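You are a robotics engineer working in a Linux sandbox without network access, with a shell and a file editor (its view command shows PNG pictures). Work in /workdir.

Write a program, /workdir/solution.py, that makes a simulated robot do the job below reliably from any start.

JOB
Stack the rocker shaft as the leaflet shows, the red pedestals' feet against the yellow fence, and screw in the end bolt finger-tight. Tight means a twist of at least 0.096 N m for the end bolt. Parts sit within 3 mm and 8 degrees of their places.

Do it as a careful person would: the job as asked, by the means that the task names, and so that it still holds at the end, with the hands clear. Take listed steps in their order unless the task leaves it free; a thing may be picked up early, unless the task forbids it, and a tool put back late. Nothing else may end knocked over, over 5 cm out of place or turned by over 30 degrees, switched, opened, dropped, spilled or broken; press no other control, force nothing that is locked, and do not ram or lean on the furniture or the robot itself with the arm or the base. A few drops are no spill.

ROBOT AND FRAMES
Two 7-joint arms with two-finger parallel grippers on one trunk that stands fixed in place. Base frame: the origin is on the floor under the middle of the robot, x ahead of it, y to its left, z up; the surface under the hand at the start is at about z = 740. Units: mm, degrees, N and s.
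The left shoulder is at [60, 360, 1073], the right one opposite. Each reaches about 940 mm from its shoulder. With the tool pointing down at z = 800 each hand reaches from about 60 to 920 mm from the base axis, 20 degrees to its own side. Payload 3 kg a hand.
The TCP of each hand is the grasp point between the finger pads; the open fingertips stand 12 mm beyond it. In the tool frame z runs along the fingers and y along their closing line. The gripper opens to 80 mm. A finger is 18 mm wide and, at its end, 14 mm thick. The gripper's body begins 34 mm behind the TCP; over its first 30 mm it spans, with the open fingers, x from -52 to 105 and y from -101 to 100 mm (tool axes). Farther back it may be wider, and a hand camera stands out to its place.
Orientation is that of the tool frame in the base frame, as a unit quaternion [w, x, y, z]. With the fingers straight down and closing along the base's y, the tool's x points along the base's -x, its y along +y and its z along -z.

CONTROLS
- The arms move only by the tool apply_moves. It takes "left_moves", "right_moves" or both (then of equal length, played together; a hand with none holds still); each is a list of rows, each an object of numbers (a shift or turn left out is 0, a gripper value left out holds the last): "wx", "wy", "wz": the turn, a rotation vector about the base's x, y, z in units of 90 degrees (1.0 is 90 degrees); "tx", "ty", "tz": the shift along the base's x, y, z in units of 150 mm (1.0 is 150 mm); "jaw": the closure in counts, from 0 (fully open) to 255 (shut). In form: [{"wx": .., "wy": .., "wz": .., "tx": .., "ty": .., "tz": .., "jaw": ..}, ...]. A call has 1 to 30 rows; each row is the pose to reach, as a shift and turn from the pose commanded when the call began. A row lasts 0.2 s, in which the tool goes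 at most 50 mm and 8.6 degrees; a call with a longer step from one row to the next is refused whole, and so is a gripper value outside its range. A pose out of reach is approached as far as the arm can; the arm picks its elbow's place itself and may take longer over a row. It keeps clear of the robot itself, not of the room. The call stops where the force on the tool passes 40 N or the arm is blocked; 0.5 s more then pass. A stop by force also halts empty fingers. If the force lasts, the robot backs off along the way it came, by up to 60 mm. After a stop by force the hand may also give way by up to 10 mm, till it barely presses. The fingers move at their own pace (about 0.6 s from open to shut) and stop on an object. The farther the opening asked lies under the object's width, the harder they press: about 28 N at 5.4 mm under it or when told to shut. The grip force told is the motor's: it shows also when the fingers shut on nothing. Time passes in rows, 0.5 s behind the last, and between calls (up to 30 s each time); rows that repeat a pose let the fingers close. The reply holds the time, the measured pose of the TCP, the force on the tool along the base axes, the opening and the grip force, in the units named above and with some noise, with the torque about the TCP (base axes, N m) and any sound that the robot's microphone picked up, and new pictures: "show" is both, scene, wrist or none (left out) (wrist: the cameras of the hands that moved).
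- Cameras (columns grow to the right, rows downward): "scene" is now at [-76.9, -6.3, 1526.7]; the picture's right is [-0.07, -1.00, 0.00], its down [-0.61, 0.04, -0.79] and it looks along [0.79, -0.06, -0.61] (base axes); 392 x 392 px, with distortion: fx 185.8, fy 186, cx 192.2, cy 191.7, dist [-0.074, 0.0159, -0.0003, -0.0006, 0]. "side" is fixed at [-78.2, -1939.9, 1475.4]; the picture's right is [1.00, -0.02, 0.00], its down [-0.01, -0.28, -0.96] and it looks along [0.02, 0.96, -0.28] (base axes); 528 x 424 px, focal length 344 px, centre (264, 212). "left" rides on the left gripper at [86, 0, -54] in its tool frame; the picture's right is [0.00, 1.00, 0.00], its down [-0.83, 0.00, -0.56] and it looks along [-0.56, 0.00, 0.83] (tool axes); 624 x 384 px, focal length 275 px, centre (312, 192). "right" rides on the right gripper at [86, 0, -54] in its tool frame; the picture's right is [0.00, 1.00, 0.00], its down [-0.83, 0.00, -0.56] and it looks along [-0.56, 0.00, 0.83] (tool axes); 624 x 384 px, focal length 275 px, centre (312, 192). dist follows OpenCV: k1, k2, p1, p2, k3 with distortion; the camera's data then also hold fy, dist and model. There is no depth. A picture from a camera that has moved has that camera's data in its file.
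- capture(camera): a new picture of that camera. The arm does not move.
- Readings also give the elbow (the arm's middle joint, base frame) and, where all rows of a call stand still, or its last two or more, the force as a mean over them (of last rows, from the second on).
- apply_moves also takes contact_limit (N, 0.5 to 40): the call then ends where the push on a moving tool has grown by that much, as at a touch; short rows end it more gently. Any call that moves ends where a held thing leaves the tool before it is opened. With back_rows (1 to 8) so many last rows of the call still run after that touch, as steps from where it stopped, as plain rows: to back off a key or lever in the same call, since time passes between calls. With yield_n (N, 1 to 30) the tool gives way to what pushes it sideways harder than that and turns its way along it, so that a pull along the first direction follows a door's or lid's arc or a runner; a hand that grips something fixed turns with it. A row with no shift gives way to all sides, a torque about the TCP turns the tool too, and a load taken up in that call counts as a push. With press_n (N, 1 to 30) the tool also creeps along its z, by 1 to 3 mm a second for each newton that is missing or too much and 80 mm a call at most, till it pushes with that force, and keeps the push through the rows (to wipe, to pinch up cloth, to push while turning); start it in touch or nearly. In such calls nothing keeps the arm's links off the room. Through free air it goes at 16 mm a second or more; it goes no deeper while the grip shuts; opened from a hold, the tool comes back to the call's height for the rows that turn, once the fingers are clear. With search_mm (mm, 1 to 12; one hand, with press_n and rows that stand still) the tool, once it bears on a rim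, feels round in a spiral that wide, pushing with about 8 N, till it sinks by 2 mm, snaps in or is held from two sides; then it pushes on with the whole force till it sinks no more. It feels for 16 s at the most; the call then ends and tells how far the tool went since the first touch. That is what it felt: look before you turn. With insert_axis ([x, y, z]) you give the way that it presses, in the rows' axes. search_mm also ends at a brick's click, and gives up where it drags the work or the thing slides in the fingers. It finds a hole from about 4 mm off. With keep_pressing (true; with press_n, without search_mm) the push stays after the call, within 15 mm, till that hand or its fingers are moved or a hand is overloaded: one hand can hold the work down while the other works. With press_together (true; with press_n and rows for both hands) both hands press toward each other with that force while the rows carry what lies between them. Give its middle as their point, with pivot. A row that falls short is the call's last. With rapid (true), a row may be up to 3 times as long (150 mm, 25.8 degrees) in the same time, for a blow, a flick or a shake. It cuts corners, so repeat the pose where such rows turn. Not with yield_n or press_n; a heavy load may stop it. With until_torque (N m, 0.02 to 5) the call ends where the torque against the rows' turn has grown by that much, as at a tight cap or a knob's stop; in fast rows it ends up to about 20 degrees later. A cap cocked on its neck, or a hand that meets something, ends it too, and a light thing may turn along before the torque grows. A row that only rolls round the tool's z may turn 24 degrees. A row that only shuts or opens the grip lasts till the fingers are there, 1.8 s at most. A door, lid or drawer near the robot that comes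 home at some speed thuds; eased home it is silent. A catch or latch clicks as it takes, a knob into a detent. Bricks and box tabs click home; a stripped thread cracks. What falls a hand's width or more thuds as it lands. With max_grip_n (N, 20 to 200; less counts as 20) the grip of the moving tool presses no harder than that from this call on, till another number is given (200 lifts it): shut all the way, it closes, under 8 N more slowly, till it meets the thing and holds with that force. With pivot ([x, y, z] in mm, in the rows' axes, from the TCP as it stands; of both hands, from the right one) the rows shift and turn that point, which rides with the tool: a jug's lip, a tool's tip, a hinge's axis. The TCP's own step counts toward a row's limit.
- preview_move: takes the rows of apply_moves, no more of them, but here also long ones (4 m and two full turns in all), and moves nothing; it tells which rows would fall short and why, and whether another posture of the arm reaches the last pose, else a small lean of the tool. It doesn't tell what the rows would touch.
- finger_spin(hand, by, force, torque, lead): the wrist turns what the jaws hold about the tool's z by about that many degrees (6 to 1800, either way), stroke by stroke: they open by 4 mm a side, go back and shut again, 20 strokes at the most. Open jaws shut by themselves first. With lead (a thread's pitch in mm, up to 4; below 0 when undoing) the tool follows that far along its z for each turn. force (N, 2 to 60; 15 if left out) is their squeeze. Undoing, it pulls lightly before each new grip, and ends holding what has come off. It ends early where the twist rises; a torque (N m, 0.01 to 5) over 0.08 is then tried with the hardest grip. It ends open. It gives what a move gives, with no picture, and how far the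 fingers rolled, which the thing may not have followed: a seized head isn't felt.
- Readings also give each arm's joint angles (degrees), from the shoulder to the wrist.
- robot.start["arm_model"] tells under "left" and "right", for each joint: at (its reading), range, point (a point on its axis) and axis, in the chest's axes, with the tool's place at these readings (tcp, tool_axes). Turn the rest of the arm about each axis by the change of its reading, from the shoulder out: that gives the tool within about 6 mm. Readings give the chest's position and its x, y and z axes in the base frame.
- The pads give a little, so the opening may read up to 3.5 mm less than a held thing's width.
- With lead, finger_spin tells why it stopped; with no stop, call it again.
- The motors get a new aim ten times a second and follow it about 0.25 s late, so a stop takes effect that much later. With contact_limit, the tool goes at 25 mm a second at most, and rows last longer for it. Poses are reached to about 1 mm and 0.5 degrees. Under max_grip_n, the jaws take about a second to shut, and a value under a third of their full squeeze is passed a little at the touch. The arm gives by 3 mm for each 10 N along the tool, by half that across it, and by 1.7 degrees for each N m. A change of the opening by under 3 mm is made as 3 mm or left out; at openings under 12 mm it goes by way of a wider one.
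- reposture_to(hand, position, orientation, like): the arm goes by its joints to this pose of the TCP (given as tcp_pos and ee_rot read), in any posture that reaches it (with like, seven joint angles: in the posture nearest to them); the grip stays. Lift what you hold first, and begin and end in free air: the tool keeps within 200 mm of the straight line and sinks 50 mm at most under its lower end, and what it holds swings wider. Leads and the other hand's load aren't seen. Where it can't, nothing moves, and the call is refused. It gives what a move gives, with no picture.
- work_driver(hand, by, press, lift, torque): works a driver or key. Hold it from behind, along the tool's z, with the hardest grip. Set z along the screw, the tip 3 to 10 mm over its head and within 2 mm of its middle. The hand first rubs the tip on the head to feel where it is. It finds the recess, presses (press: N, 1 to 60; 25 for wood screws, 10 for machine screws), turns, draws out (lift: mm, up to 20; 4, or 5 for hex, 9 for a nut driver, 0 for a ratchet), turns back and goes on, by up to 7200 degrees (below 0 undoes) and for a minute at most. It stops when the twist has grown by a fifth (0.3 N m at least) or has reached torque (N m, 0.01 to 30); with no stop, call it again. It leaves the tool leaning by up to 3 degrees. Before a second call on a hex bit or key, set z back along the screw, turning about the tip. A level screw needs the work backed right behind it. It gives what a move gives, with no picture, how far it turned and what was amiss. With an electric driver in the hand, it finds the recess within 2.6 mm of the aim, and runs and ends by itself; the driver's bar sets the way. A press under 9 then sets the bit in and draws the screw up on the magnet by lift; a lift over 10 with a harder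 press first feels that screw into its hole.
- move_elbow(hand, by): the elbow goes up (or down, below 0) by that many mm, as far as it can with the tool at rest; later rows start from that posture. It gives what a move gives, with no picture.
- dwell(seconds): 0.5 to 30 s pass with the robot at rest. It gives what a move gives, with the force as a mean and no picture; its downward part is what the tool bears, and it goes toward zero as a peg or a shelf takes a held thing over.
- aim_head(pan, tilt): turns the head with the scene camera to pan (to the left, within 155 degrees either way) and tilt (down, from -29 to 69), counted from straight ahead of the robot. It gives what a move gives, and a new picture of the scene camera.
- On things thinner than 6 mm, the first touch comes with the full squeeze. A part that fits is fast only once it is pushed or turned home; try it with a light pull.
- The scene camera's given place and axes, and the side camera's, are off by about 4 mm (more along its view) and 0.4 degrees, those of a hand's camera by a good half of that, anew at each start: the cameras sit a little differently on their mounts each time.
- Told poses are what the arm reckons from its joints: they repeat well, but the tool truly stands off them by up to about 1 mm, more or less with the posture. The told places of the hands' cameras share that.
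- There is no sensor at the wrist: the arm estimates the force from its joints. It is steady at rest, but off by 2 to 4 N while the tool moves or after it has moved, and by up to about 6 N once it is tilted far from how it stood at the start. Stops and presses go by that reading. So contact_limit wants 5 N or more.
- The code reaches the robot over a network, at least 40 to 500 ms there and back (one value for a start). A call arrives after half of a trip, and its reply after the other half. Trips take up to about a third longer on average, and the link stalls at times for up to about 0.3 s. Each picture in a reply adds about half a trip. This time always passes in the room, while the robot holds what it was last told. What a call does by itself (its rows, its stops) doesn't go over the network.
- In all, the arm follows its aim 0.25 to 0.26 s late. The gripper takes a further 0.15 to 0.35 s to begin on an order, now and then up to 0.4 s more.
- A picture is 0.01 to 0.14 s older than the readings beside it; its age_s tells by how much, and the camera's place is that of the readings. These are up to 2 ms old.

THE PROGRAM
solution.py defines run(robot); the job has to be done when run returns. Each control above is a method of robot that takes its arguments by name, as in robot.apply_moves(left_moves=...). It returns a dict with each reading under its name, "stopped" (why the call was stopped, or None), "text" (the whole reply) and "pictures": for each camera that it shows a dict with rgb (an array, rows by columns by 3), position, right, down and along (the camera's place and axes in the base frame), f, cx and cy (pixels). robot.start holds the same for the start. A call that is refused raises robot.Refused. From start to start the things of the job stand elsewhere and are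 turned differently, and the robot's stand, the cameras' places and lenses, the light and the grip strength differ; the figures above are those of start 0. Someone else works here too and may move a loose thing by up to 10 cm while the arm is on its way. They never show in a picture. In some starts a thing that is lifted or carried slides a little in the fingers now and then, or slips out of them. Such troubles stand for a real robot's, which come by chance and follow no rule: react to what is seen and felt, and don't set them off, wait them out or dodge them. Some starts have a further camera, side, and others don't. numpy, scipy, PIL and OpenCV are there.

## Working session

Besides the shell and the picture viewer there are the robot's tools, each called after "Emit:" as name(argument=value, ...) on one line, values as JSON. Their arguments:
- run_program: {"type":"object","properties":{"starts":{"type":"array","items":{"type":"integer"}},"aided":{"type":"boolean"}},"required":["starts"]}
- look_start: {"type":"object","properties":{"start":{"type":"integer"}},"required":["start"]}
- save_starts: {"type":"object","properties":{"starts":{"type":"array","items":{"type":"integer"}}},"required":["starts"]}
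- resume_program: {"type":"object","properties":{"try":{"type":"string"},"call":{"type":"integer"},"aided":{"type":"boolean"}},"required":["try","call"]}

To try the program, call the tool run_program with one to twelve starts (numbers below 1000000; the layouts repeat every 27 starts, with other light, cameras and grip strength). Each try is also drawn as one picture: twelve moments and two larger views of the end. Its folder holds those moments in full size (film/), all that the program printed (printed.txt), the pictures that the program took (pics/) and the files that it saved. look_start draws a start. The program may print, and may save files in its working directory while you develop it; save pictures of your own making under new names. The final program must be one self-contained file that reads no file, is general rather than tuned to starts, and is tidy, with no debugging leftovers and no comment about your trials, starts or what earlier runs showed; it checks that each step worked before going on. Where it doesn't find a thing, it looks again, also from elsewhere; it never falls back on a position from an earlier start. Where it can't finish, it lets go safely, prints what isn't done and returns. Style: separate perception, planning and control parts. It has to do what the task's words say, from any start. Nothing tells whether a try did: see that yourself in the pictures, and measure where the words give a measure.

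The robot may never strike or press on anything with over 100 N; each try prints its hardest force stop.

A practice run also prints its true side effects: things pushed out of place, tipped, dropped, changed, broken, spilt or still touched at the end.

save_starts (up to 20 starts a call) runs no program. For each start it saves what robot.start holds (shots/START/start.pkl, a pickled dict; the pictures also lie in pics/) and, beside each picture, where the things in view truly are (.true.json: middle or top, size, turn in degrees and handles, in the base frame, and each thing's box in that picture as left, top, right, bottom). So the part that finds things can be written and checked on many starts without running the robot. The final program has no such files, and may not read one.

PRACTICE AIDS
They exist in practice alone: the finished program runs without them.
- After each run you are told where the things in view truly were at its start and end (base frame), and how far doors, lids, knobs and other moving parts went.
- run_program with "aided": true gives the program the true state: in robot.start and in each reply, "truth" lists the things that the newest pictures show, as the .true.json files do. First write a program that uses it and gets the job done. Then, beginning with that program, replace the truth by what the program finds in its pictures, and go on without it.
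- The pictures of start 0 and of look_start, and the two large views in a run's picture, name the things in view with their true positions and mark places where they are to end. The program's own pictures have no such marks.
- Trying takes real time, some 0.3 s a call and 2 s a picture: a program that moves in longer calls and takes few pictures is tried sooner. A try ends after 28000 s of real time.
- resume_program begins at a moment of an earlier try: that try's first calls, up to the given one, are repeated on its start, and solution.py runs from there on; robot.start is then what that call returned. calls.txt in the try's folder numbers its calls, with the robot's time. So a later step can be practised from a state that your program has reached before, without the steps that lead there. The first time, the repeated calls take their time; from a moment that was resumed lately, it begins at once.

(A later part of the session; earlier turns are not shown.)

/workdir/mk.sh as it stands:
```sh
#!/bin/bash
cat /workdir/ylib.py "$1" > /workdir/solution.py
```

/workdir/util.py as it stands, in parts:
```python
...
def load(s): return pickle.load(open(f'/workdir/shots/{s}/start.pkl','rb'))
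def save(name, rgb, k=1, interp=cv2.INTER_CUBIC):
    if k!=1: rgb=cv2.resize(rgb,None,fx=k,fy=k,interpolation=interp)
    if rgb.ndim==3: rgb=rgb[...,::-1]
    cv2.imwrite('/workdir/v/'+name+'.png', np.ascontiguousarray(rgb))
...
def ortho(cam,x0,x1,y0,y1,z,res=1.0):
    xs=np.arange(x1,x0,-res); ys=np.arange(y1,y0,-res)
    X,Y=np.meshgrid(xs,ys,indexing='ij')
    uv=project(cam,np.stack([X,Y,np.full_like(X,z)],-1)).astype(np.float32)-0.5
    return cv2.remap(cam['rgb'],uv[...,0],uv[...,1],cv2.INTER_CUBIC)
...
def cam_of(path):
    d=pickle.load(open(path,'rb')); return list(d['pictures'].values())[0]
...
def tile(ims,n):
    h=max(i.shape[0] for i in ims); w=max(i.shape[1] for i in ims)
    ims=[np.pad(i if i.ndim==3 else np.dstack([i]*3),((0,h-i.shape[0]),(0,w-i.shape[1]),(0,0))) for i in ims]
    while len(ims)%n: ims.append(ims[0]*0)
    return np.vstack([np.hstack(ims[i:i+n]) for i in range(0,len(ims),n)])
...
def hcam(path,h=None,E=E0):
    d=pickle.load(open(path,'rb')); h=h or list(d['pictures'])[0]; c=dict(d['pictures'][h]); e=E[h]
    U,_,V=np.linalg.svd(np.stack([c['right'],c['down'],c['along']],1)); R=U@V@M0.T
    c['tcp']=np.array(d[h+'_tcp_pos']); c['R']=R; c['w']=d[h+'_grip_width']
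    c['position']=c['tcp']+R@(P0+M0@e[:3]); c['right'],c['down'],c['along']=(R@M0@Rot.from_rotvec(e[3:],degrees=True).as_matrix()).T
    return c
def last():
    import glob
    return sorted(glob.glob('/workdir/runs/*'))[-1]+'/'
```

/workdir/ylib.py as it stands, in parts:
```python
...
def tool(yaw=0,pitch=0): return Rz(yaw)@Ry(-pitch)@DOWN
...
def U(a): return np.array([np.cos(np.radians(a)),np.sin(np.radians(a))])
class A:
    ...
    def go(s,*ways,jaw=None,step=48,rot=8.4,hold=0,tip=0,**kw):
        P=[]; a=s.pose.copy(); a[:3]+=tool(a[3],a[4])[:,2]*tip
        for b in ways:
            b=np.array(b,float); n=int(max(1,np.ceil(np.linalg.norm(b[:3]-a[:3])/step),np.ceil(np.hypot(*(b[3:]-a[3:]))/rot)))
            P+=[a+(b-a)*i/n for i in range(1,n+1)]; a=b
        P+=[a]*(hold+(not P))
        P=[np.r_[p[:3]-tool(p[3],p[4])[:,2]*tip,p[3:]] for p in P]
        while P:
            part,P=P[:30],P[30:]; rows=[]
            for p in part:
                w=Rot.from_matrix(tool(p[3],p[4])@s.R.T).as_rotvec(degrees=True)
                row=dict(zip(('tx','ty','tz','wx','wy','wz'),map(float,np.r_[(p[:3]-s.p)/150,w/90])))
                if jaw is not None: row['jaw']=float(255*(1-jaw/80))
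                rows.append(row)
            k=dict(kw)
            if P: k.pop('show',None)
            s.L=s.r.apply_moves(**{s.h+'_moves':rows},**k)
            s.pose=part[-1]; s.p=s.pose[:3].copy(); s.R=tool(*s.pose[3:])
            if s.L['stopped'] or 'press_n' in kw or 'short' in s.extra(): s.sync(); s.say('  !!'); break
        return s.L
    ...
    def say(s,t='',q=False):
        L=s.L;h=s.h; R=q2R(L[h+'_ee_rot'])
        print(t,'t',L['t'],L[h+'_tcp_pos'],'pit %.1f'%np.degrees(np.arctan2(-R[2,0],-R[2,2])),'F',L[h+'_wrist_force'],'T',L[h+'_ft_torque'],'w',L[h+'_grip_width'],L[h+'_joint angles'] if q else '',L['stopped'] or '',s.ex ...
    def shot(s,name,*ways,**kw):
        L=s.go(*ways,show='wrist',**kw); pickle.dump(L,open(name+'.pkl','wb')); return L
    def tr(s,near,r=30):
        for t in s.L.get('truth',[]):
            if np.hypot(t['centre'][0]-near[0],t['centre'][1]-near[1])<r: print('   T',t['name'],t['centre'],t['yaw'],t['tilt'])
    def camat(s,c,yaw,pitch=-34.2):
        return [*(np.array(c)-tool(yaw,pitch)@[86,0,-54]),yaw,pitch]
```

```bash
cd /workdir && cut -c1-190 runs/010_start0/printed.txt | head -30; python3 -c "
from util import *
ims=[cam_of(last()+n+'.pkl')['rgb'] for n in ['r1_top','r1_a','r1_b','r1_c','r1_d','p1_top','p1_a','p1_b']]
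save('t',tile(ims,2))
"
```

```text
r1 grip t 11.8 [589.2, 214.1, 753.2] pit -0.0 F [-0.4, -2.1, 1.7] T [0.38, -0.01, 0.02] w 68.1   
   T exhaust rocker [708.0, -7.0, 1033.0] -90.0 0
  !! t 21.1 [709.5, -7.6, 1035.6] pit 0.1 F [-1.2, -0.6, 0.0] T [0.09, -0.25, 0.11] w 68.1  stopped in row 4 (left hand): the force on the tool changed by as much as was asked; the commanded
 on t 21.1 [709.5, -7.6, 1035.6] pit 0.1 F [-1.2, -0.6, 0.0] T [0.09, -0.25, 0.11] w 68.1  stopped in row 4 (left hand): the force on the tool changed by as much as was asked; the commanded 
 piv t 22.9 [709.0, -4.9, 1012.4] pit -25.2 F [4.7, 0.1, 2.6] T [-0.01, 0.17, 0.27] w 68.1   
 piv t 24.7 [707.0, -4.8, 1009.1] pit -49.8 F [4.4, -0.4, 2.4] T [-0.05, 0.02, 0.25] w 68.1   
 piv t 26.6 [706.1, -5.0, 1005.9] pit -78.9 F [6.5, -0.8, 2.5] T [0.01, 0.3, 0.32] w 68.1   
 piv t 28.0 [706.1, -4.9, 1006.1] pit -75.0 F [5.4, -1.0, 1.2] T [-0.04, 0.39, 0.34] w 68.1 [39.5, 26.7, -6.8, 105.0, -122.1, 37.5, -38.9]  
   T exhaust rocker [708.0, -5.0, 1009.0] -89.0 3
 low t 32.4 [705.6, -4.9, 805.3] pit -75.2 F [4.9, 0.0, 0.5] T [0.0, 0.0, 0.26] w 68.1 [39.5, 49.8, -4.9, 97.4, -131.9, 48.0, -21.9]  
 seat t 34.2 [705.7, -4.9, 795.8] pit -75.2 F [4.7, -1.1, 2.0] T [-0.01, 0.15, 0.27] w 68.1   
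 open t 37.6 [705.8, -4.8, 795.9] pit -75.0 F [-0.4, -0.8, 3.9] T [-0.02, 0.39, 0.29] w 80.0   
   T exhaust rocker [708.0, -5.0, 781.0] -88.0 0
 out t 41.7 [559.3, -6.3, 1060.4] pit -0.1 F [-1.1, -1.4, 0.2] T [0.05, -0.09, 0.08] w 80.0   
p1 grip t 57.2 [576.3, -15.1, 753.5] pit -0.1 F [-0.7, -0.5, 0.9] T [0.12, 0.19, -0.09] w 30.4   
   T exhaust rocker [708.0, -5.0, 781.0] -88.0 0
   T rocker pedestal [721.0, 0.0, 1034.0] -91.0 2
  !! t 64.9 [709.5, -0.2, 1030.0] pit -0.0 F [-0.7, -0.2, 1.3] T [-0.07, 0.1, 0.08] w 28.1  stopped in row 4 (right hand): the force on the tool changed by as much as was asked; the commande
 on t 64.9 [709.5, -0.2, 1030.0] pit -0.0 F [-0.7, -0.2, 1.3] T [-0.07, 0.1, 0.08] w 28.1  stopped in row 4 (right hand): the force on the tool changed by as much as was asked; the commanded
  !! t 66.6 [708.1, 0.4, 1008.5] pit -25.1 F [-1.9, -0.6, 1.5] T [0.0, 0.18, -0.03] w 16.3  stopped in row 5 (right hand): the held thing left the tool; the commanded pose is now the measure
 piv t 66.6 [708.1, 0.4, 1008.5] pit -25.1 F [-1.9, -0.6, 1.5] T [0.0, 0.18, -0.03] w 16.3  stopped in row 5 (right hand): the held thing left the tool; the commanded pose is now the measure
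 piv t 68.3 [708.2, -0.4, 1007.7] pit -49.9 F [4.6, 0.3, 2.4] T [-0.11, 0.39, 0.21] w 14.0   
 piv t 70.2 [705.9, -0.2, 1006.4] pit -79.0 F [-1.5, -1.9, 3.3] T [-0.24, 0.47, 0.28] w 14.0   
 piv t 72.4 [705.8, -0.5, 1005.2] pit -75.2 F [-1.3, -2.5, 3.3] T [-0.17, 0.45, 0.3] w 14.0 [44.9, 26.9, -13.3, 105.3, -121.7, 35.7, -36.7]  
   T exhaust rocker [708.0, -5.0, 781.0] -88.0 0
   T rocker pedestal [723.0, 0.0, 1020.0] -90.0 43
  !! t 74.8 [706.9, -0.4, 998.1] pit -75.9 F [-10.7, -3.5, 5.8] T [-0.73, 0.66, 0.15] w 13.8  stopped in row 3 (right hand): the force on the tool passed its limit at 49 N (the readings are 
 low t 74.8 [706.9, -0.4, 998.1] pit -75.9 F [-10.7, -3.5, 5.8] T [-0.73, 0.66, 0.15] w 13.8 [44.7, 27.8, -13.0, 105.1, -123.7, 36.6, -34.7] stopped in row 3 (right hand): the force on the t
  !! t 76.3 [707.0, -0.4, 998.1] pit -76.0 F [-8.0, -4.0, 5.9] T [-0.58, 0.44, 0.34] w 13.8  stopped in row 4 (right hand): the force on the tool changed by as much as was asked; the command
 seat t 76.3 [707.0, -0.4, 998.1] pit -76.0 F [-8.0, -4.0, 5.9] T [-0.58, 0.44, 0.34] w 13.8  stopped in row 4 (right hand): the force on the tool changed by as much as was asked; the comman
```

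View /workdir/v/t.png

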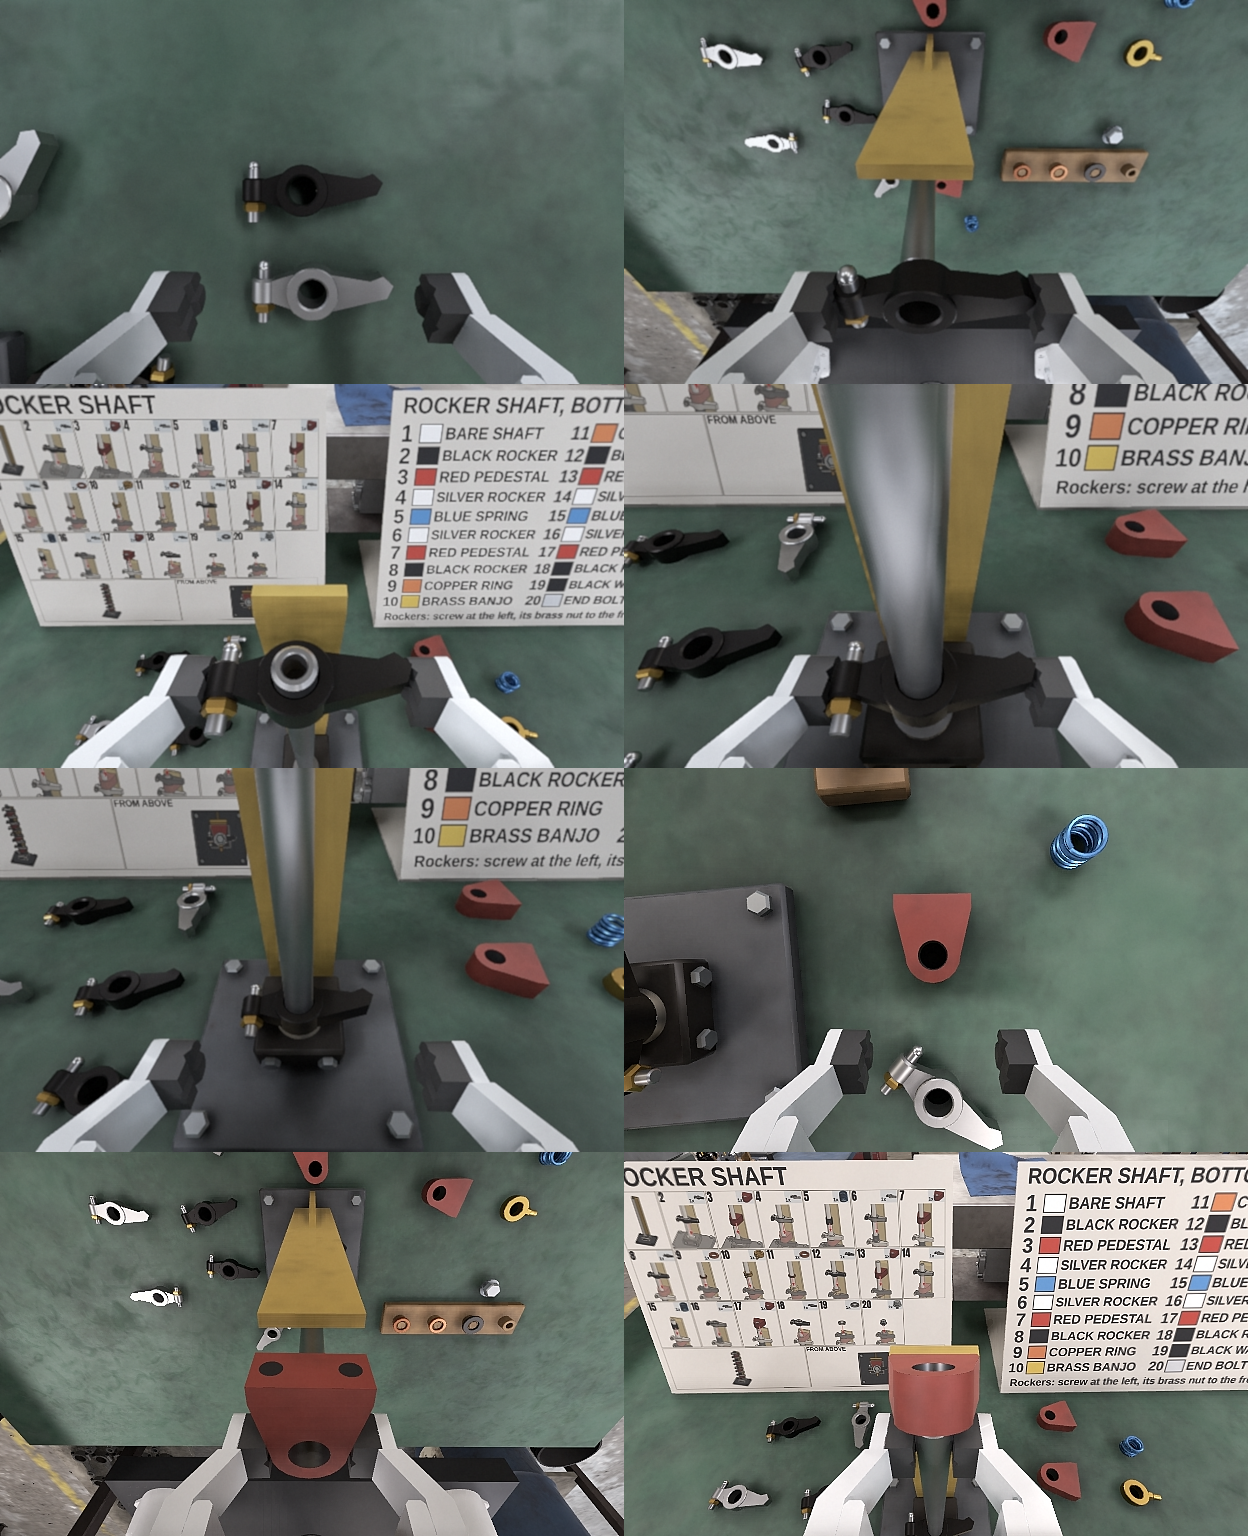

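```bash
cd /workdir && grep -A5 "p1 grip" runs/008_start0/printed.txt | cut -c1-200; python3 -c "
from util import *
for r in ('008','010'):
  for n in 'ab':
    d=pickle.load(open(f'runs/{r}_start0/p1_{n}.pkl','rb')); print(r,n,d['t'],d['right_grip_width'],d['right_grasp_force'])
def o(c,x,y,z,r=45,res=.15): return ortho(c,x-r,x+r,y-r,y+r,z,res)
a=o(hcam(last()+'p1_top.pkl'),576,-24,758); b=o(hcam(last()+'r1_top.pkl'),592,214,750); c=o(hcam(last()+'r1_top.pkl'),641,215,750); d=o(hcam(last()+'p1_top.pkl'),579,64,750)
b=(255*(b/255.)**.6).astype(np.uint8)
save('t',tile([a,b,c,d],2))
"; sed -n 20,34p runs/010_start0/calls.txt | cut -c1-150
```

```text
p1 grip [576.6, -15.1, 753.0] [-1.2, -1.0, 2.0] 30.1 None []
  in hand ([719.0, 0.0, 1056.0], -89.0, 0, array([710.5,  -0.1]))
  over [710.1, -0.0, 1039.1] [0.7, -0.8, 0.1] 30.1 None []
  on [709.6, -0.0, 1025.0] [0.9, -0.2, 1.9] 30.1 None []
  on ([718.0, 0.0, 1021.0], -89.0, 0)
  open [709.6, -0.0, 1025.0] [0.9, 0.0, 2.5] 38.2 None ['heard: thud']
008 a 95.7 30.1 27.9
008 b 100.3 30.1 28.2
010 a 63.1 29.2 14.8
010 b 73.3 14.0 16.9
20 41.7 s apply_moves
21 46.9 s apply_moves
22 49.8 s apply_moves
23 51.8 s apply_moves
24 53.8 s apply_moves
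25 55.4 s apply_moves
26 57.2 s apply_moves
27 61.7 s apply_moves
28 63.1 s apply_moves
29 64.9 s apply_moves
30 66.6 s apply_moves
31 68.3 s apply_moves
32 70.2 s apply_moves
33 72.4 s apply_moves
34 73.3 s apply_moves
```

View /workdir/v/t.png

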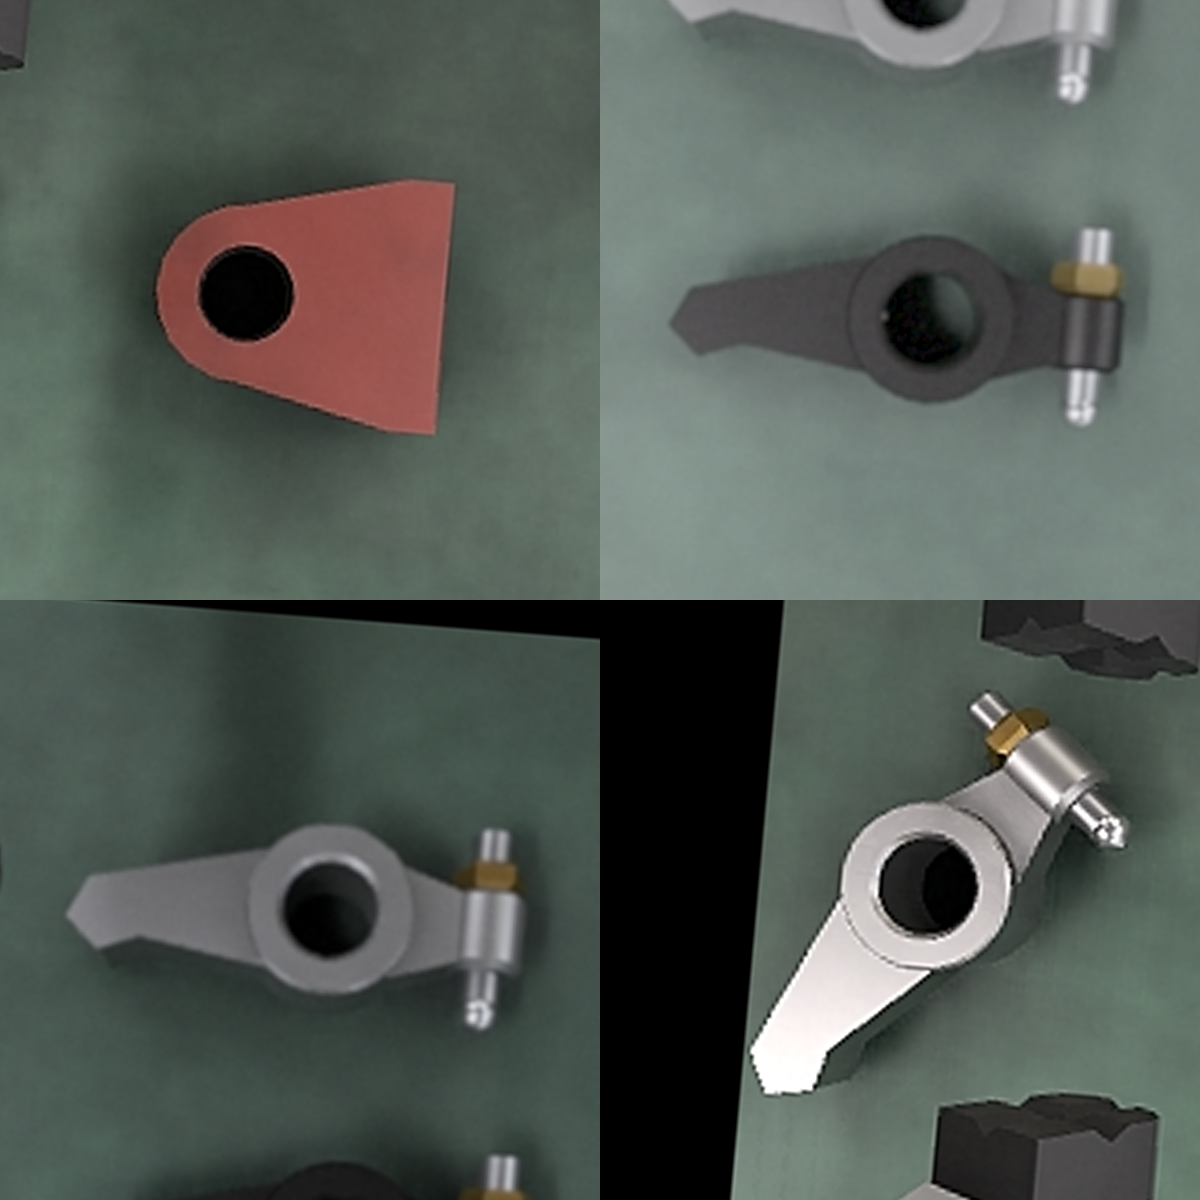

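```bash
cd /workdir
sed -i "s/s.L\['stopped'\] or '',s.extra())/(s.L['stopped'] or '')[:70],'THUD' if 'thud' in s.L['text'] else '')/; s/L\['stopped'\] or '',s.extra())/(L['stopped'] or '')[:70],'THUD' if 'thud' in L['text'] else '')/" ylib.py
cat > e9.py <<'E'
S=np.array([709.9,-0.3,1021.8])
def job(a,tag,g,gy,z,w,off,h,seat,bottom=740,depth=17):
    Y=-180 if a.h=='left' else 180
    a.go([*g,1060,gy,0],jaw=w); a.shot(tag+'_top',a.camat([*g,bottom+145],gy),hold=1)
    a.go([*g,z+35,gy,0]); a.go([*g,z,gy,0],step=15,hold=1); a.go(jaw=0,max_grip_n=200); a.say(tag+' grip')
    tip=z-(bottom+h/2); c=S[:2]-off
    a.go([*g,1060,gy,0],[*c,1060,Y,0]); a.shot(tag+'_a',[*c,S[2]+h/2+4,Y,0],tip=tip,hold=2); a.tr(S,15)
    a.go([*c,S[2]-depth,Y,0],tip=tip,step=4,contact_limit=12,hold=2); a.say(' on')
    if a.L['stopped']: raise SystemExit
    for p in (-25,-50,-79,-75):
        a.go([*c,S[2]-depth,Y,p],tip=tip,hold=2); a.say(' piv',p==-75)
    a.shot(tag+'_b'); a.tr(S,15)
    zz=max(seat+h/2+1,793)
    a.go([*c,zz+10,Y,-75],tip=tip,step=20,hold=2); a.say(' low',True)
    a.go([*c,zz,Y,-75],tip=tip,step=4,contact_limit=8,hold=2); a.say(' seat'); a.shot(tag+'_c')
    a.go(jaw=w,hold=2); a.say(' open')
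    a.shot(tag+'_d',[c[0]-40,c[1],zz+15,Y,-75],tip=tip); a.tr(S,15)
    a.go([c[0]-110,c[1],950,Y,-50],[c[0]-150,c[1],1060,Y,0])
def run(robot):
    l=A(robot,'left'); r=A(robot,'right'); Z=np.zeros(2)
    job(r,'p1',np.array([576,-24])-8.5*U(265),85,753.5,50,Z,18,788)
    r.go([480,-380,1100,0,0])
    job(l,'r2',[641,215]+2.2*U(175),-5,753.5,80,np.array([0,5]),14,806)
    l.go([480,380,1100,0,0])
    job(r,'s1',[497,-66],90,755,40,Z,20,820)
    job(r,'c1',[605,-125],90,772,40,Z,5,840,764,12)
    job(r,'b1',[749.4,-235.6],79,753.5,42,Z,10,845,740,14)
    r.go([480,-380,1100,0,0])
E
./mk.sh e9.py
```

```text
(no output)
```

Emit:
resume_program(try="runs/010_start0", call=21, aided=true)

```text
start 0: the program ran to its end; ended at 66 s after 8 calls; force stops 0; side effects: shaft pedestal is still touched; picture: runs/011_start0/film.png
truly, at the start (base frame, mm): exhaust rocker middle [592.0, 214.0, 747.0], turned 85.0 degrees; rocker pedestal middle [576.0, -24.0, 749.0], turned 175.0 degrees; intake rocker middle [579.0, 64.0, 747.0], turned 135.0 degrees; spacer spring middle [803.0, -254.0, 750.0], turned 45.0 degrees; intake rocker middle [641.0, 215.0, 747.0], turned 85.0 degrees; rocker pedestal middle [765.0, -148.0, 749.0], turned 169.0 degrees; exhaust rocker middle [674.0, 104.0, 747.0], turned -102.0 degrees; copper ring middle [605.0, -125.0, 766.0], turned -86.0 degrees; oil feed banjo middle [748.0, -243.0, 745.0], turned -11.0 degrees; copper ring middle [605.0, -175.0, 766.0], turned -95.0 degrees; exhaust rocker middle [744.0, 119.0, 747.0], turned -77.0 degrees; rocker pedestal middle [797.0, -1.0, 749.0], turned -74.0 degrees; intake rocker middle [742.0, 225.0, 747.0], turned -99.0 degrees; spacer spring middle [497.0,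 -66.0, 750.0], turned -146.0 degrees; intake rocker middle [834.0, 104.0, 747.0], turned -178.0 degrees; rocker pedestal middle [844.0, -166.0, 749.0], turned -173.0 degrees
truly, at the end (base frame, mm): exhaust rocker middle [708.0, -5.0, 781.0], turned -88.0 degrees; rocker pedestal middle [728.0, 0.0, 1027.0], turned -91.0 degrees; intake rocker middle [579.0, 64.0, 747.0], turned 135.0 degrees; spacer spring middle [803.0, -254.0, 750.0], turned 45.0 degrees; intake rocker middle [641.0, 215.0, 747.0], turned 85.0 degrees; rocker pedestal middle [765.0, -148.0, 749.0], turned 169.0 degrees; exhaust rocker middle [674.0, 104.0, 747.0], turned -102.0 degrees; copper ring middle [605.0, -125.0, 766.0], turned -86.0 degrees; oil feed banjo middle [748.0, -243.0, 745.0], turned -11.0 degrees; copper ring middle [605.0, -175.0, 766.0], turned -95.0 degrees; exhaust rocker middle [744.0, 119.0, 747.0], turned -77.0 degrees; rocker pedestal middle [797.0, -1.0, 749.0], turned -74.0 degrees; intake rocker middle [742.0, 225.0, 747.0], turned -99.0 degrees; spacer spring middle [497.0, -66.0, 750.0], turned -146.0 degrees; intake rocker middle [834.0, 104.0, 747.0], turned -178.0 degrees; rocker pedestal middle [844.0, -166.0, 749.0], turned -173.0 degrees
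p1 grip t 58.4 [576.4, -15.4, 753.7] pit -0.0 F [0.2, 0.1, 0.7] T [0.13, 0.2, 0.01] w 30.1   
   T exhaust rocker [708.0, -5.0, 781.0] -88.0 0
  !! t 66.0 [710.3, -0.2, 1034.8] pit 0.1 F [-0.3, -0.8, 0.4] T [0.05, -0.03, 0.06] w 26.2  stopped in row 4 (right hand): the force on the tool changed by as muc 
 on t 66.0 [710.3, -0.2, 1034.8] pit 0.1 F [-0.3, -0.8, 0.4] T [0.05, -0.03, 0.06] w 26.2  stopped in row 4 (right hand): the force on the tool changed by as muc
```

```bash
cd /workdir && python3 -c "
from util import *
d=pickle.load(open(last()+'p1_a.pkl','rb')); print(d['t'],d['right_grip_width'],d['right_grasp_force'],d['text'])
ims=[cam_of(last()+'p1_a.pkl')['rgb'],cam_of('runs/008_start0/p1_a.pkl')['rgb']]
save('t',tile(ims,2))
"; cat runs/011_start0/calls.txt | tail -9; grep -E "grip|in hand|  on \(" runs/008_start0/printed.txt | cut -c1-120
```

```text
64.3 26.9 28.4 t: 64.3
left_tcp_pos: [480.5, 380.8, 1100.1]
left_ee_rot: [0.0, 0.0, 1.0, 0.002]
left_wrist_force: [-1.2, -1.0, 1.5]
left_mean force: [-0.93, -1.03, 1.41]
left_ft_torque: [0.07, -0.1, 0.14]
left_grip_width: 80.0
left_grasp_force: 0.0
left_joint angles: [-7.2, -23.4, 4.0, 138.5, 1.5, 64.9, -4.1]
left_elbow: [11.1, 348.0, 1396.0]
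right_tcp_pos: [709.5, -0.4, 1038.8]
right_ee_rot: [0.0, 1.0, 0.002, -0.001]
right_wrist_force: [0.6, -0.2, 0.5]
right_mean force: [0.48, 0.06, 0.49]
right_ft_torque: [-0.02, 0.16, 0.05]
right_grip_width: 26.9
right_grasp_force: 28.4
right_joint angles: [13.9, 40.9, 23.5, 66.1, -15.5, 76.0, -144.2]
right_elbow: [308.9, -263.8, 1262.0]
right joints allow a turn about the tool's z of: [280.0, -70.0]
chest position: [-0.0, 0.2, 1073.0]
chest axes: [[1.0, 0.0, 0.0], [0.0, 1.0, 0.0], [0.0, 0.0, 1.0]]
head pan, tilt: [-4.2, 37.9]
21 46.9 s apply_moves
22 50.6 s apply_moves
23 53.5 s apply_moves
24 55.5 s apply_moves
25 57.1 s apply_moves
26 58.4 s apply_moves
27 63.0 s apply_moves
28 64.3 s apply_moves
29 66.0 s apply_moves
r1 grip [593.2, 213.0, 760.2] [-3.1, -1.6, 15.6] 23.9 None []
  in hand ([708.0, -1.0, 1046.0], -85.0, 1, array([709.6,   5.9]))
  on ([709.0, -3.0, 1028.0], -83.0, 20)
r2 grip [641.3, 215.4, 753.9] [-0.9, 0.2, 1.0] 24.2 None []
  in hand ([708.0, 1.0, 1053.0], -97.0, 1, array([711. ,   7.4]))
  on ([708.0, 1.0, 1030.0], -97.0, 1)
r3 grip [741.7, 225.5, 753.4] [-0.5, -0.8, 2.1] 24.4 None []
  in hand ([708.0, 0.0, 1052.0], -87.0, 1, array([709.8,   6.8]))
  on ([708.0, -1.0, 1030.0], -87.0, 2)
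p1 grip [576.6, -15.1, 753.0] [-1.2, -1.0, 2.0] 30.1 None []
  in hand ([719.0, 0.0, 1056.0], -89.0, 0, array([710.5,  -0.1]))
  on ([718.0, 0.0, 1021.0], -89.0, 0)
s1 grip [496.8, -66.0, 754.9] [0.4, -0.4, 1.0] 20.2 None []
  in hand ([710.0, 0.0, 1055.0], -146.0, 0, array([710.,   0.]))
  on ([710.0, 0.0, 1022.0], -146.0, 0)
c1 grip [605.0, -125.1, 769.4] [-0.5, -1.2, 1.1] 21.6 None []
  in hand ([710.0, -1.0, 1057.0], -86.0, 0, array([710.,  -1.]))
  on ([710.0, 0.0, 1017.0], -86.0, 0)
b1 grip [749.3, -235.2, 753.3] [-0.6, 0.1, 1.2] 25.8 None []
  in hand ([718.0, 0.0, 1051.0], 97.0, 1, array([710.6,  -0.9]))
  on ([718.0, 1.0, 1019.0], 97.0, 1)
p2 grip [764.9, -147.8, 753.2] [0.1, 0.0, 1.8] 43.0 None []
  in hand ([718.0, 0.0, 1056.0], -91.0, 0, array([709.5,   0.1]))
  on ([718.0, 0.0, 1021.0], -91.0, 0)
w1 grip [604.9, -225.0, 770.1] [0.4, -0.3, 1.5] 26.5 None []
  in hand None
```

View /workdir/v/t.png

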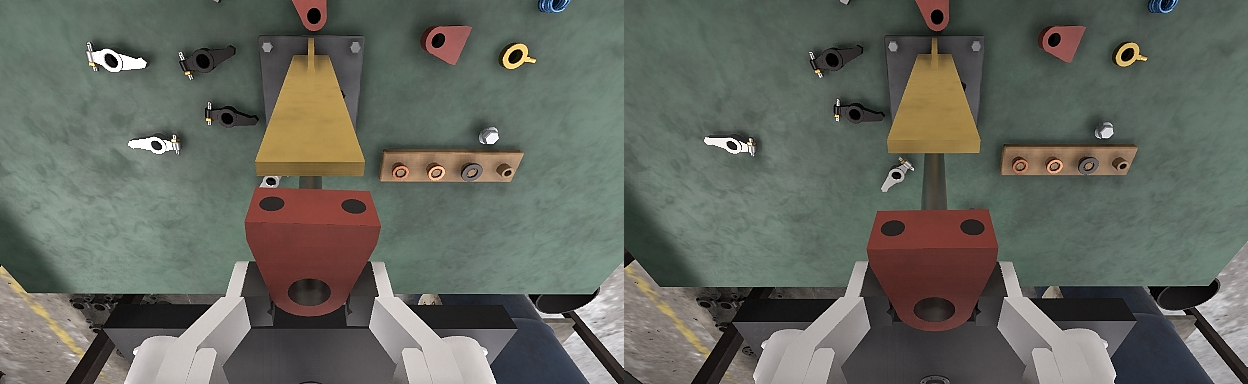

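```bash
cd /workdir && cat > e10.py <<'E'
def run(robot):
    r=A(robot,'right')
    def find(near):
        r.go(show='wrist')
        t=min([t for t in r.L['truth'] if 'ped' in t['name']],key=lambda t:np.hypot(*(np.array(t['centre'][:2])-near)))
        return np.array(t['centre'][:2]),t['yaw']
    c=np.array([576,-24.]); y=175
    def test(tag,dx,jaw,**kw):
        nonlocal c,y
        r.go([*c,830,y-90,0],jaw=55); c,y=find(c); y%=360
        g=c+(dx-8.5)*U(y+90); gy=y-90
        r.go([*g,753.5,gy,0],step=20,hold=1); r.go(jaw=jaw,**kw); W=[r.L['right_grip_width']]
        w=lambda:W.append(r.L['right_grip_width'])
        r.go(hold=10); w(); r.go([*g,800,gy,0],step=10); w(); r.go(hold=15); w(); W.append('fast')
        r.go([*g,1060,gy,0]); w(); r.go([710,0,1060,180,0]); w(); r.go(hold=10); w(); r.go([*g,1060,gy,0],[*g,790,gy,0]); w()
        r.go([*g,754.5,gy,0],step=10,hold=1); w(); f=r.L['right_grasp_force']; r.go(jaw=55); print(tag,c,y,W,f)
        r.go([*c,830,gy,0])
    r.go([576,-24,1000,85,0])
    test('plain',0,0)
    test('dx8',8,0)
    test('dx18',18,0)
    test('w27',0,27)
    test('dx8 200',8,0,max_grip_n=200)
    print(find(c))
E
./mk.sh e10.py
```

```text
(no output)
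```

Emit:
resume_program(try="runs/010_start0", call=21, aided=true)

```text
start 0: the program ran to its end; ended at 210 s after 72 calls; force stops 0; side effects: none; picture: runs/012_start0/film.png
truly, at the start (base frame, mm): exhaust rocker middle [592.0, 214.0, 747.0], turned 85.0 degrees; rocker pedestal middle [576.0, -24.0, 749.0], turned 175.0 degrees; intake rocker middle [579.0, 64.0, 747.0], turned 135.0 degrees; spacer spring middle [803.0, -254.0, 750.0], turned 45.0 degrees; intake rocker middle [641.0, 215.0, 747.0], turned 85.0 degrees; rocker pedestal middle [765.0, -148.0, 749.0], turned 169.0 degrees; exhaust rocker middle [674.0, 104.0, 747.0], turned -102.0 degrees; copper ring middle [605.0, -125.0, 766.0], turned -86.0 degrees; oil feed banjo middle [748.0, -243.0, 745.0], turned -11.0 degrees; copper ring middle [605.0, -175.0, 766.0], turned -95.0 degrees; exhaust rocker middle [744.0, 119.0, 747.0], turned -77.0 degrees; rocker pedestal middle [797.0, -1.0, 749.0], turned -74.0 degrees; intake rocker middle [742.0, 225.0, 747.0], turned -99.0 degrees; spacer spring middle [497.0, -66.0, 750.0], turned -146.0 degrees; intake rocker middle [834.0, 104.0, 747.0], turned -178.0 degrees; rocker pedestal middle [844.0, -166.0, 749.0], turned -173.0 degrees
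truly, at the end (base frame, mm): exhaust rocker middle [708.0, -5.0, 781.0], turned -88.0 degrees; rocker pedestal middle [574.0, -27.0, 749.0], turned 175.0 degrees; intake rocker middle [579.0, 64.0, 747.0], turned 135.0 degrees; intake rocker middle [641.0, 215.0, 747.0], turned 85.0 degrees; rocker pedestal middle [765.0, -148.0, 749.0], turned 169.0 degrees; exhaust rocker middle [674.0, 104.0, 747.0], turned -102.0 degrees; copper ring middle [605.0, -125.0, 766.0], turned -86.0 degrees; copper ring middle [605.0, -175.0, 766.0], turned -95.0 degrees; exhaust rocker middle [744.0, 119.0, 747.0], turned -77.0 degrees; rocker pedestal middle [797.0, -1.0, 749.0], turned -74.0 degrees; intake rocker middle [742.0, 225.0, 747.0], turned -99.0 degrees; spacer spring middle [497.0, -66.0, 750.0], turned -146.0 degrees; intake rocker middle [834.0, 104.0, 747.0], turned -178.0 degrees; rocker pedestal middle [844.0, -166.0, 749.0], turned -173.0 degrees; exhaust rocker middle [829.0, 193.0, 747.0], turned -79.0 degrees; thrust washer middle [605.0, -225.0, 766.0], turned -84.0 degrees
plain [576. -24.] 175.0 [30.4, 30.4, 30.4, 30.4, 'fast', 30.4, 30.4, 30.4, 28.8, 28.8] 27.5
dx8 [575. -27.] 175.0 [33.8, 33.8, 33.8, 33.8, 'fast', 33.8, 33.8, 33.8, 33.8, 33.8] 28.2
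dx18 [575. -28.] 175.0 [37.5, 37.5, 37.5, 37.5, 'fast', 37.5, 37.5, 37.5, 37.5, 37.5] 27.4
w27 [575. -27.] 175.0 [30.6, 30.6, 30.6, 30.6, 'fast', 30.6, 30.6, 30.6, 30.6, 30.6] 18.4
dx8 200 [574. -27.] 175.0 [34.5, 34.5, 34.5, 34.5, 'fast', 34.5, 34.5, 34.5, 34.5, 34.5] 28.1
(array([574., -27.]), 175.0)
```

```bash
cd /workdir
python3 - <<'E'
s=open('ylib.py').read()
s=s.replace("a[:3]+=tool(a[3],a[4])[:,2]*tip","tip=np.array([0,0,tip]) if np.isscalar(tip) else np.array(tip); a[:3]+=tool(a[3],a[4])@tip").replace("p[:3]-tool(p[3],p[4])[:,2]*tip","p[:3]-tool(p[3],p[4])@tip")
open('ylib.py','w').write(s)
E
cat > e9.py <<'E'
S=np.array([709.9,-0.3,1021.8])
def job(a,tag,g,gy,z,w,off,h,seat,bottom=740,depth=17,tip=None,P=-75):
    # off: bore relative to the TCP in the final orientation
    Y=-180 if a.h=='left' else 180
    a.go([*g,1060,gy,0],jaw=w); a.shot(tag+'_top',a.camat([*g,bottom+145],gy),hold=1)
    a.go([*g,z+35,gy,0]); a.go([*g,z,gy,0],step=15,hold=1); a.go(jaw=0); a.say(tag+' grip')
    tip=np.array([0,0,z-(bottom+h/2)]) if tip is None else np.array(tip); c=S[:2]-off+[tip[0],0]; up=z-tip[2]-bottom
    a.go([*g,1060,gy,0],[*(S[:2]-off),1060,Y,0]); a.shot(tag+'_a',[*c,S[2]+up+4,Y,0],tip=tip,hold=2); a.tr(S,15)
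    a.go([*c,S[2]-depth,Y,0],tip=tip,step=4,contact_limit=12,hold=2); a.say(' on')
    if a.L['stopped']: raise SystemExit
    for p in (-25,-50,P-4,P):
        a.go([*c,S[2]-depth,Y,p],tip=tip,hold=2); a.say(' piv',p==P)
        if a.L['stopped']: a.shot(tag+'_b'); raise SystemExit
    a.shot(tag+'_b'); a.tr(S,15)
    zz=max(seat+up+1,793) if 'p' not in tag else seat+up+14
    a.go([*c,zz+10,Y,P],tip=tip,step=20,hold=2); a.say(' low',True)
    a.go([*c,zz,Y,P],tip=tip,step=4,contact_limit=8,hold=2); a.say(' seat'); a.shot(tag+'_c')
    a.go(jaw=w,hold=2); a.say(' open')
    a.shot(tag+'_d',[c[0]-60,c[1],zz+15,Y,P],tip=tip); a.tr(S,15)
    a.go([c[0]-110,c[1],950,Y,-50],[c[0]-150,c[1],1060,Y,0])
def run(robot):
    l=A(robot,'left'); r=A(robot,'right'); Z=np.zeros(2)
    job(r,'p1',np.array([576,-24])+(18-8.5)*U(265),85,758,52,np.array([-18,0]),18,788,tip=[7.5,0,9.5],P=-84,depth=16)
    r.go([480,-380,1100,0,0])
    job(l,'r2',[641,215]+2.2*U(175),-5,753.5,80,np.array([0,5]),14,806)
    l.go([480,380,1100,0,0])
    job(r,'s1',[497,-66],90,755,40,Z,20,820)
    job(r,'c1',[605,-125],90,772,40,Z,5,840,764,12)
    job(r,'b1',[749.4,-235.6],79,753.5,42,Z,10,845,740,14)
    r.go([480,-380,1100,0,0])
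E
./mk.sh e9.py
```

```text
(no output)
```

Emit:
resume_program(try="runs/010_start0", call=21, aided=true)

```text
start 0: the program ran to its end; ended at 232 s after 86 calls; force stops 0; side effects: none; picture: runs/013_start0/film.png
truly, at the start (base frame, mm): exhaust rocker middle [592.0, 214.0, 747.0], turned 85.0 degrees; rocker pedestal middle [576.0, -24.0, 749.0], turned 175.0 degrees; intake rocker middle [579.0, 64.0, 747.0], turned 135.0 degrees; spacer spring middle [803.0, -254.0, 750.0], turned 45.0 degrees; intake rocker middle [641.0, 215.0, 747.0], turned 85.0 degrees; rocker pedestal middle [765.0, -148.0, 749.0], turned 169.0 degrees; exhaust rocker middle [674.0, 104.0, 747.0], turned -102.0 degrees; copper ring middle [605.0, -125.0, 766.0], turned -86.0 degrees; oil feed banjo middle [748.0, -243.0, 745.0], turned -11.0 degrees; copper ring middle [605.0, -175.0, 766.0], turned -95.0 degrees; exhaust rocker middle [744.0, 119.0, 747.0], turned -77.0 degrees; rocker pedestal middle [797.0, -1.0, 749.0], turned -74.0 degrees; intake rocker middle [742.0, 225.0, 747.0], turned -99.0 degrees; spacer spring middle [497.0, -66.0, 750.0], turned -146.0 degrees; intake rocker middle [834.0, 104.0, 747.0], turned -178.0 degrees; rocker pedestal middle [844.0, -166.0, 749.0], turned -173.0 degrees
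truly, at the end (base frame, mm): exhaust rocker middle [708.0, -5.0, 781.0], turned -89.0 degrees; rocker pedestal middle [718.0, 0.0, 797.0], turned -89.0 degrees; intake rocker middle [579.0, 64.0, 747.0], turned 135.0 degrees; spacer spring middle [803.0, -254.0, 750.0], turned 45.0 degrees; intake rocker middle [708.0, -5.0, 813.0], turned -88.0 degrees; rocker pedestal middle [765.0, -148.0, 749.0], turned 169.0 degrees; exhaust rocker middle [674.0, 104.0, 747.0], turned -102.0 degrees; oil feed banjo middle [832.0, -17.0, 751.0], turned 23.0 degrees; copper ring middle [605.0, -175.0, 766.0], turned -95.0 degrees; exhaust rocker middle [744.0, 119.0, 747.0], turned -77.0 degrees; rocker pedestal middle [796.0, 9.0, 749.0], turned -82.0 degrees; intake rocker middle [742.0, 225.0, 747.0], turned -99.0 degrees; intake rocker middle [834.0, 104.0, 747.0], turned -178.0 degrees; rocker pedestal middle [844.0, -166.0, 749.0], turned -173.0 degrees; exhaust rocker middle [829.0, 193.0, 747.0], turned -79.0 degrees; thrust washer middle [605.0, -225.0, 766.0], turned -84.0 degrees
rocker pedestal [718.0, 0.0, 797.0] -89.0 0
   T intake rocker [708.0, -5.0, 813.0] -88.0 0
   T spacer spring [710.0, 0.0, 830.0] -56.0 0
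c1 grip t 186.5 [604.6, -125.0, 772.3] pit -0.2 F [0.3, 0.1, 1.7] T [0.04, 0.06, 0.1] w 21.6   
   T exhaust rocker [708.0, -5.0, 781.0] -89.0 0
   T rocker pedestal [718.0, 0.0, 797.0] -89.0 0
   T intake rocker [708.0, -5.0, 813.0] -88.0 0
   T copper ring [710.0, -1.0, 1028.0] 3.0 0
 on t 194.3 [709.6, -0.5, 1015.2] pit -0.1 F [1.0, -0.9, 1.2] T [0.14, 0.11, 0.12] w 21.6   
 piv t 196.1 [707.4, -0.4, 1014.6] pit -25.0 F [2.4, 1.1, 0.3] T [-0.11, 0.34, 0.08] w 21.6   
 piv t 197.9 [705.4, -0.4, 1013.9] pit -49.6 F [1.5, -1.7, 4.5] T [-0.19, 0.27, 0.24] w 21.9   
 piv t 199.8 [704.3, -0.5, 1010.5] pit -78.8 F [-1.0, -2.0, 3.2] T [-0.26, 0.58, 0.42] w 21.9   
 piv t 201.2 [704.0, -0.5, 1011.4] pit -74.7 F [-3.2, -1.8, 3.9] T [-0.18, 0.46, 0.33] w 21.9 [38.9, 25.6, -6.5, 105.8, -121.6, 37.0, -39.7]  
   T exhaust rocker [708.0, -5.0, 781.0] -89.0 0
   T rocker pedestal [718.0, 0.0, 797.0] -89.0 0
   T intake rocker [708.0, -5.0, 813.0] -88.0 0
   T copper ring [710.0, 0.0, 1010.0] 9.0 8
   T spacer spring [710.0, 0.0, 830.0] -56.0 0
 low t 205.0 [704.8, -0.5, 854.6] pit -75.0 F [-2.4, -1.5, 6.0] T [-0.27, 0.6, 0.34] w 21.9 [39.0, 42.9, -5.0, 101.5, -130.9, 46.0, -24.7]  
 seat t 206.8 [704.9, -0.4, 844.7] pit -75.0 F [-1.9, -0.7, 5.2] T [-0.26, 0.51, 0.25] w 21.9   
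 open t 209.6 [704.9, -0.5, 844.7] pit -75.0 F [-1.7, -0.5, 5.2] T [-0.27, 0.5, 0.23] w 39.8   
   T exhaust rocker [708.0, -5.0, 781.0] -89.0 0
   T rocker pedestal [718.0, 0.0, 797.0] -89.0 0
   T intake rocker [708.0, -5.0, 813.0] -88.0 0
   T copper ring [710.0, 0.0, 842.0] 9.0 0
   T spacer spring [710.0, 0.0, 830.0] -56.0 0
b1 grip t 224.6 [748.8, -235.5, 753.7] pit -0.1 F [-0.6, 0.0, 1.2] T [-0.05, 0.01, 0.17] w 25.8   
  !! t 226.3 [749.0, -236.3, 942.6] pit -0.1 F [0.0, 0.8, 0.4] T [0.04, 0.0, -0.07] w 0.0  stopped in row 5 (right hand): the held thing left the tool; the comma 
   T exhaust rocker [708.0, -5.0, 781.0] -89.0 0
   T rocker pedestal [718.0, 0.0, 797.0] -89.0 0
   T intake rocker [708.0, -5.0, 813.0] -88.0 0
  !! t 231.5 [715.7, -20.5, 1032.1] pit 0.3 F [-4.0, -5.8, -0.1] T [-0.08, -0.12, -0.08] w 0.0  stopped in row 4 (right hand): the force on the tool changed by as muc 
 on t 231.5 [715.7, -20.5, 1032.1] pit 0.3 F [-4.0, -5.8, -0.1] T [-0.08, -0.12, -0.08] w 0.0  stopped in row 4 (right hand): the force on the tool changed by as muc
```

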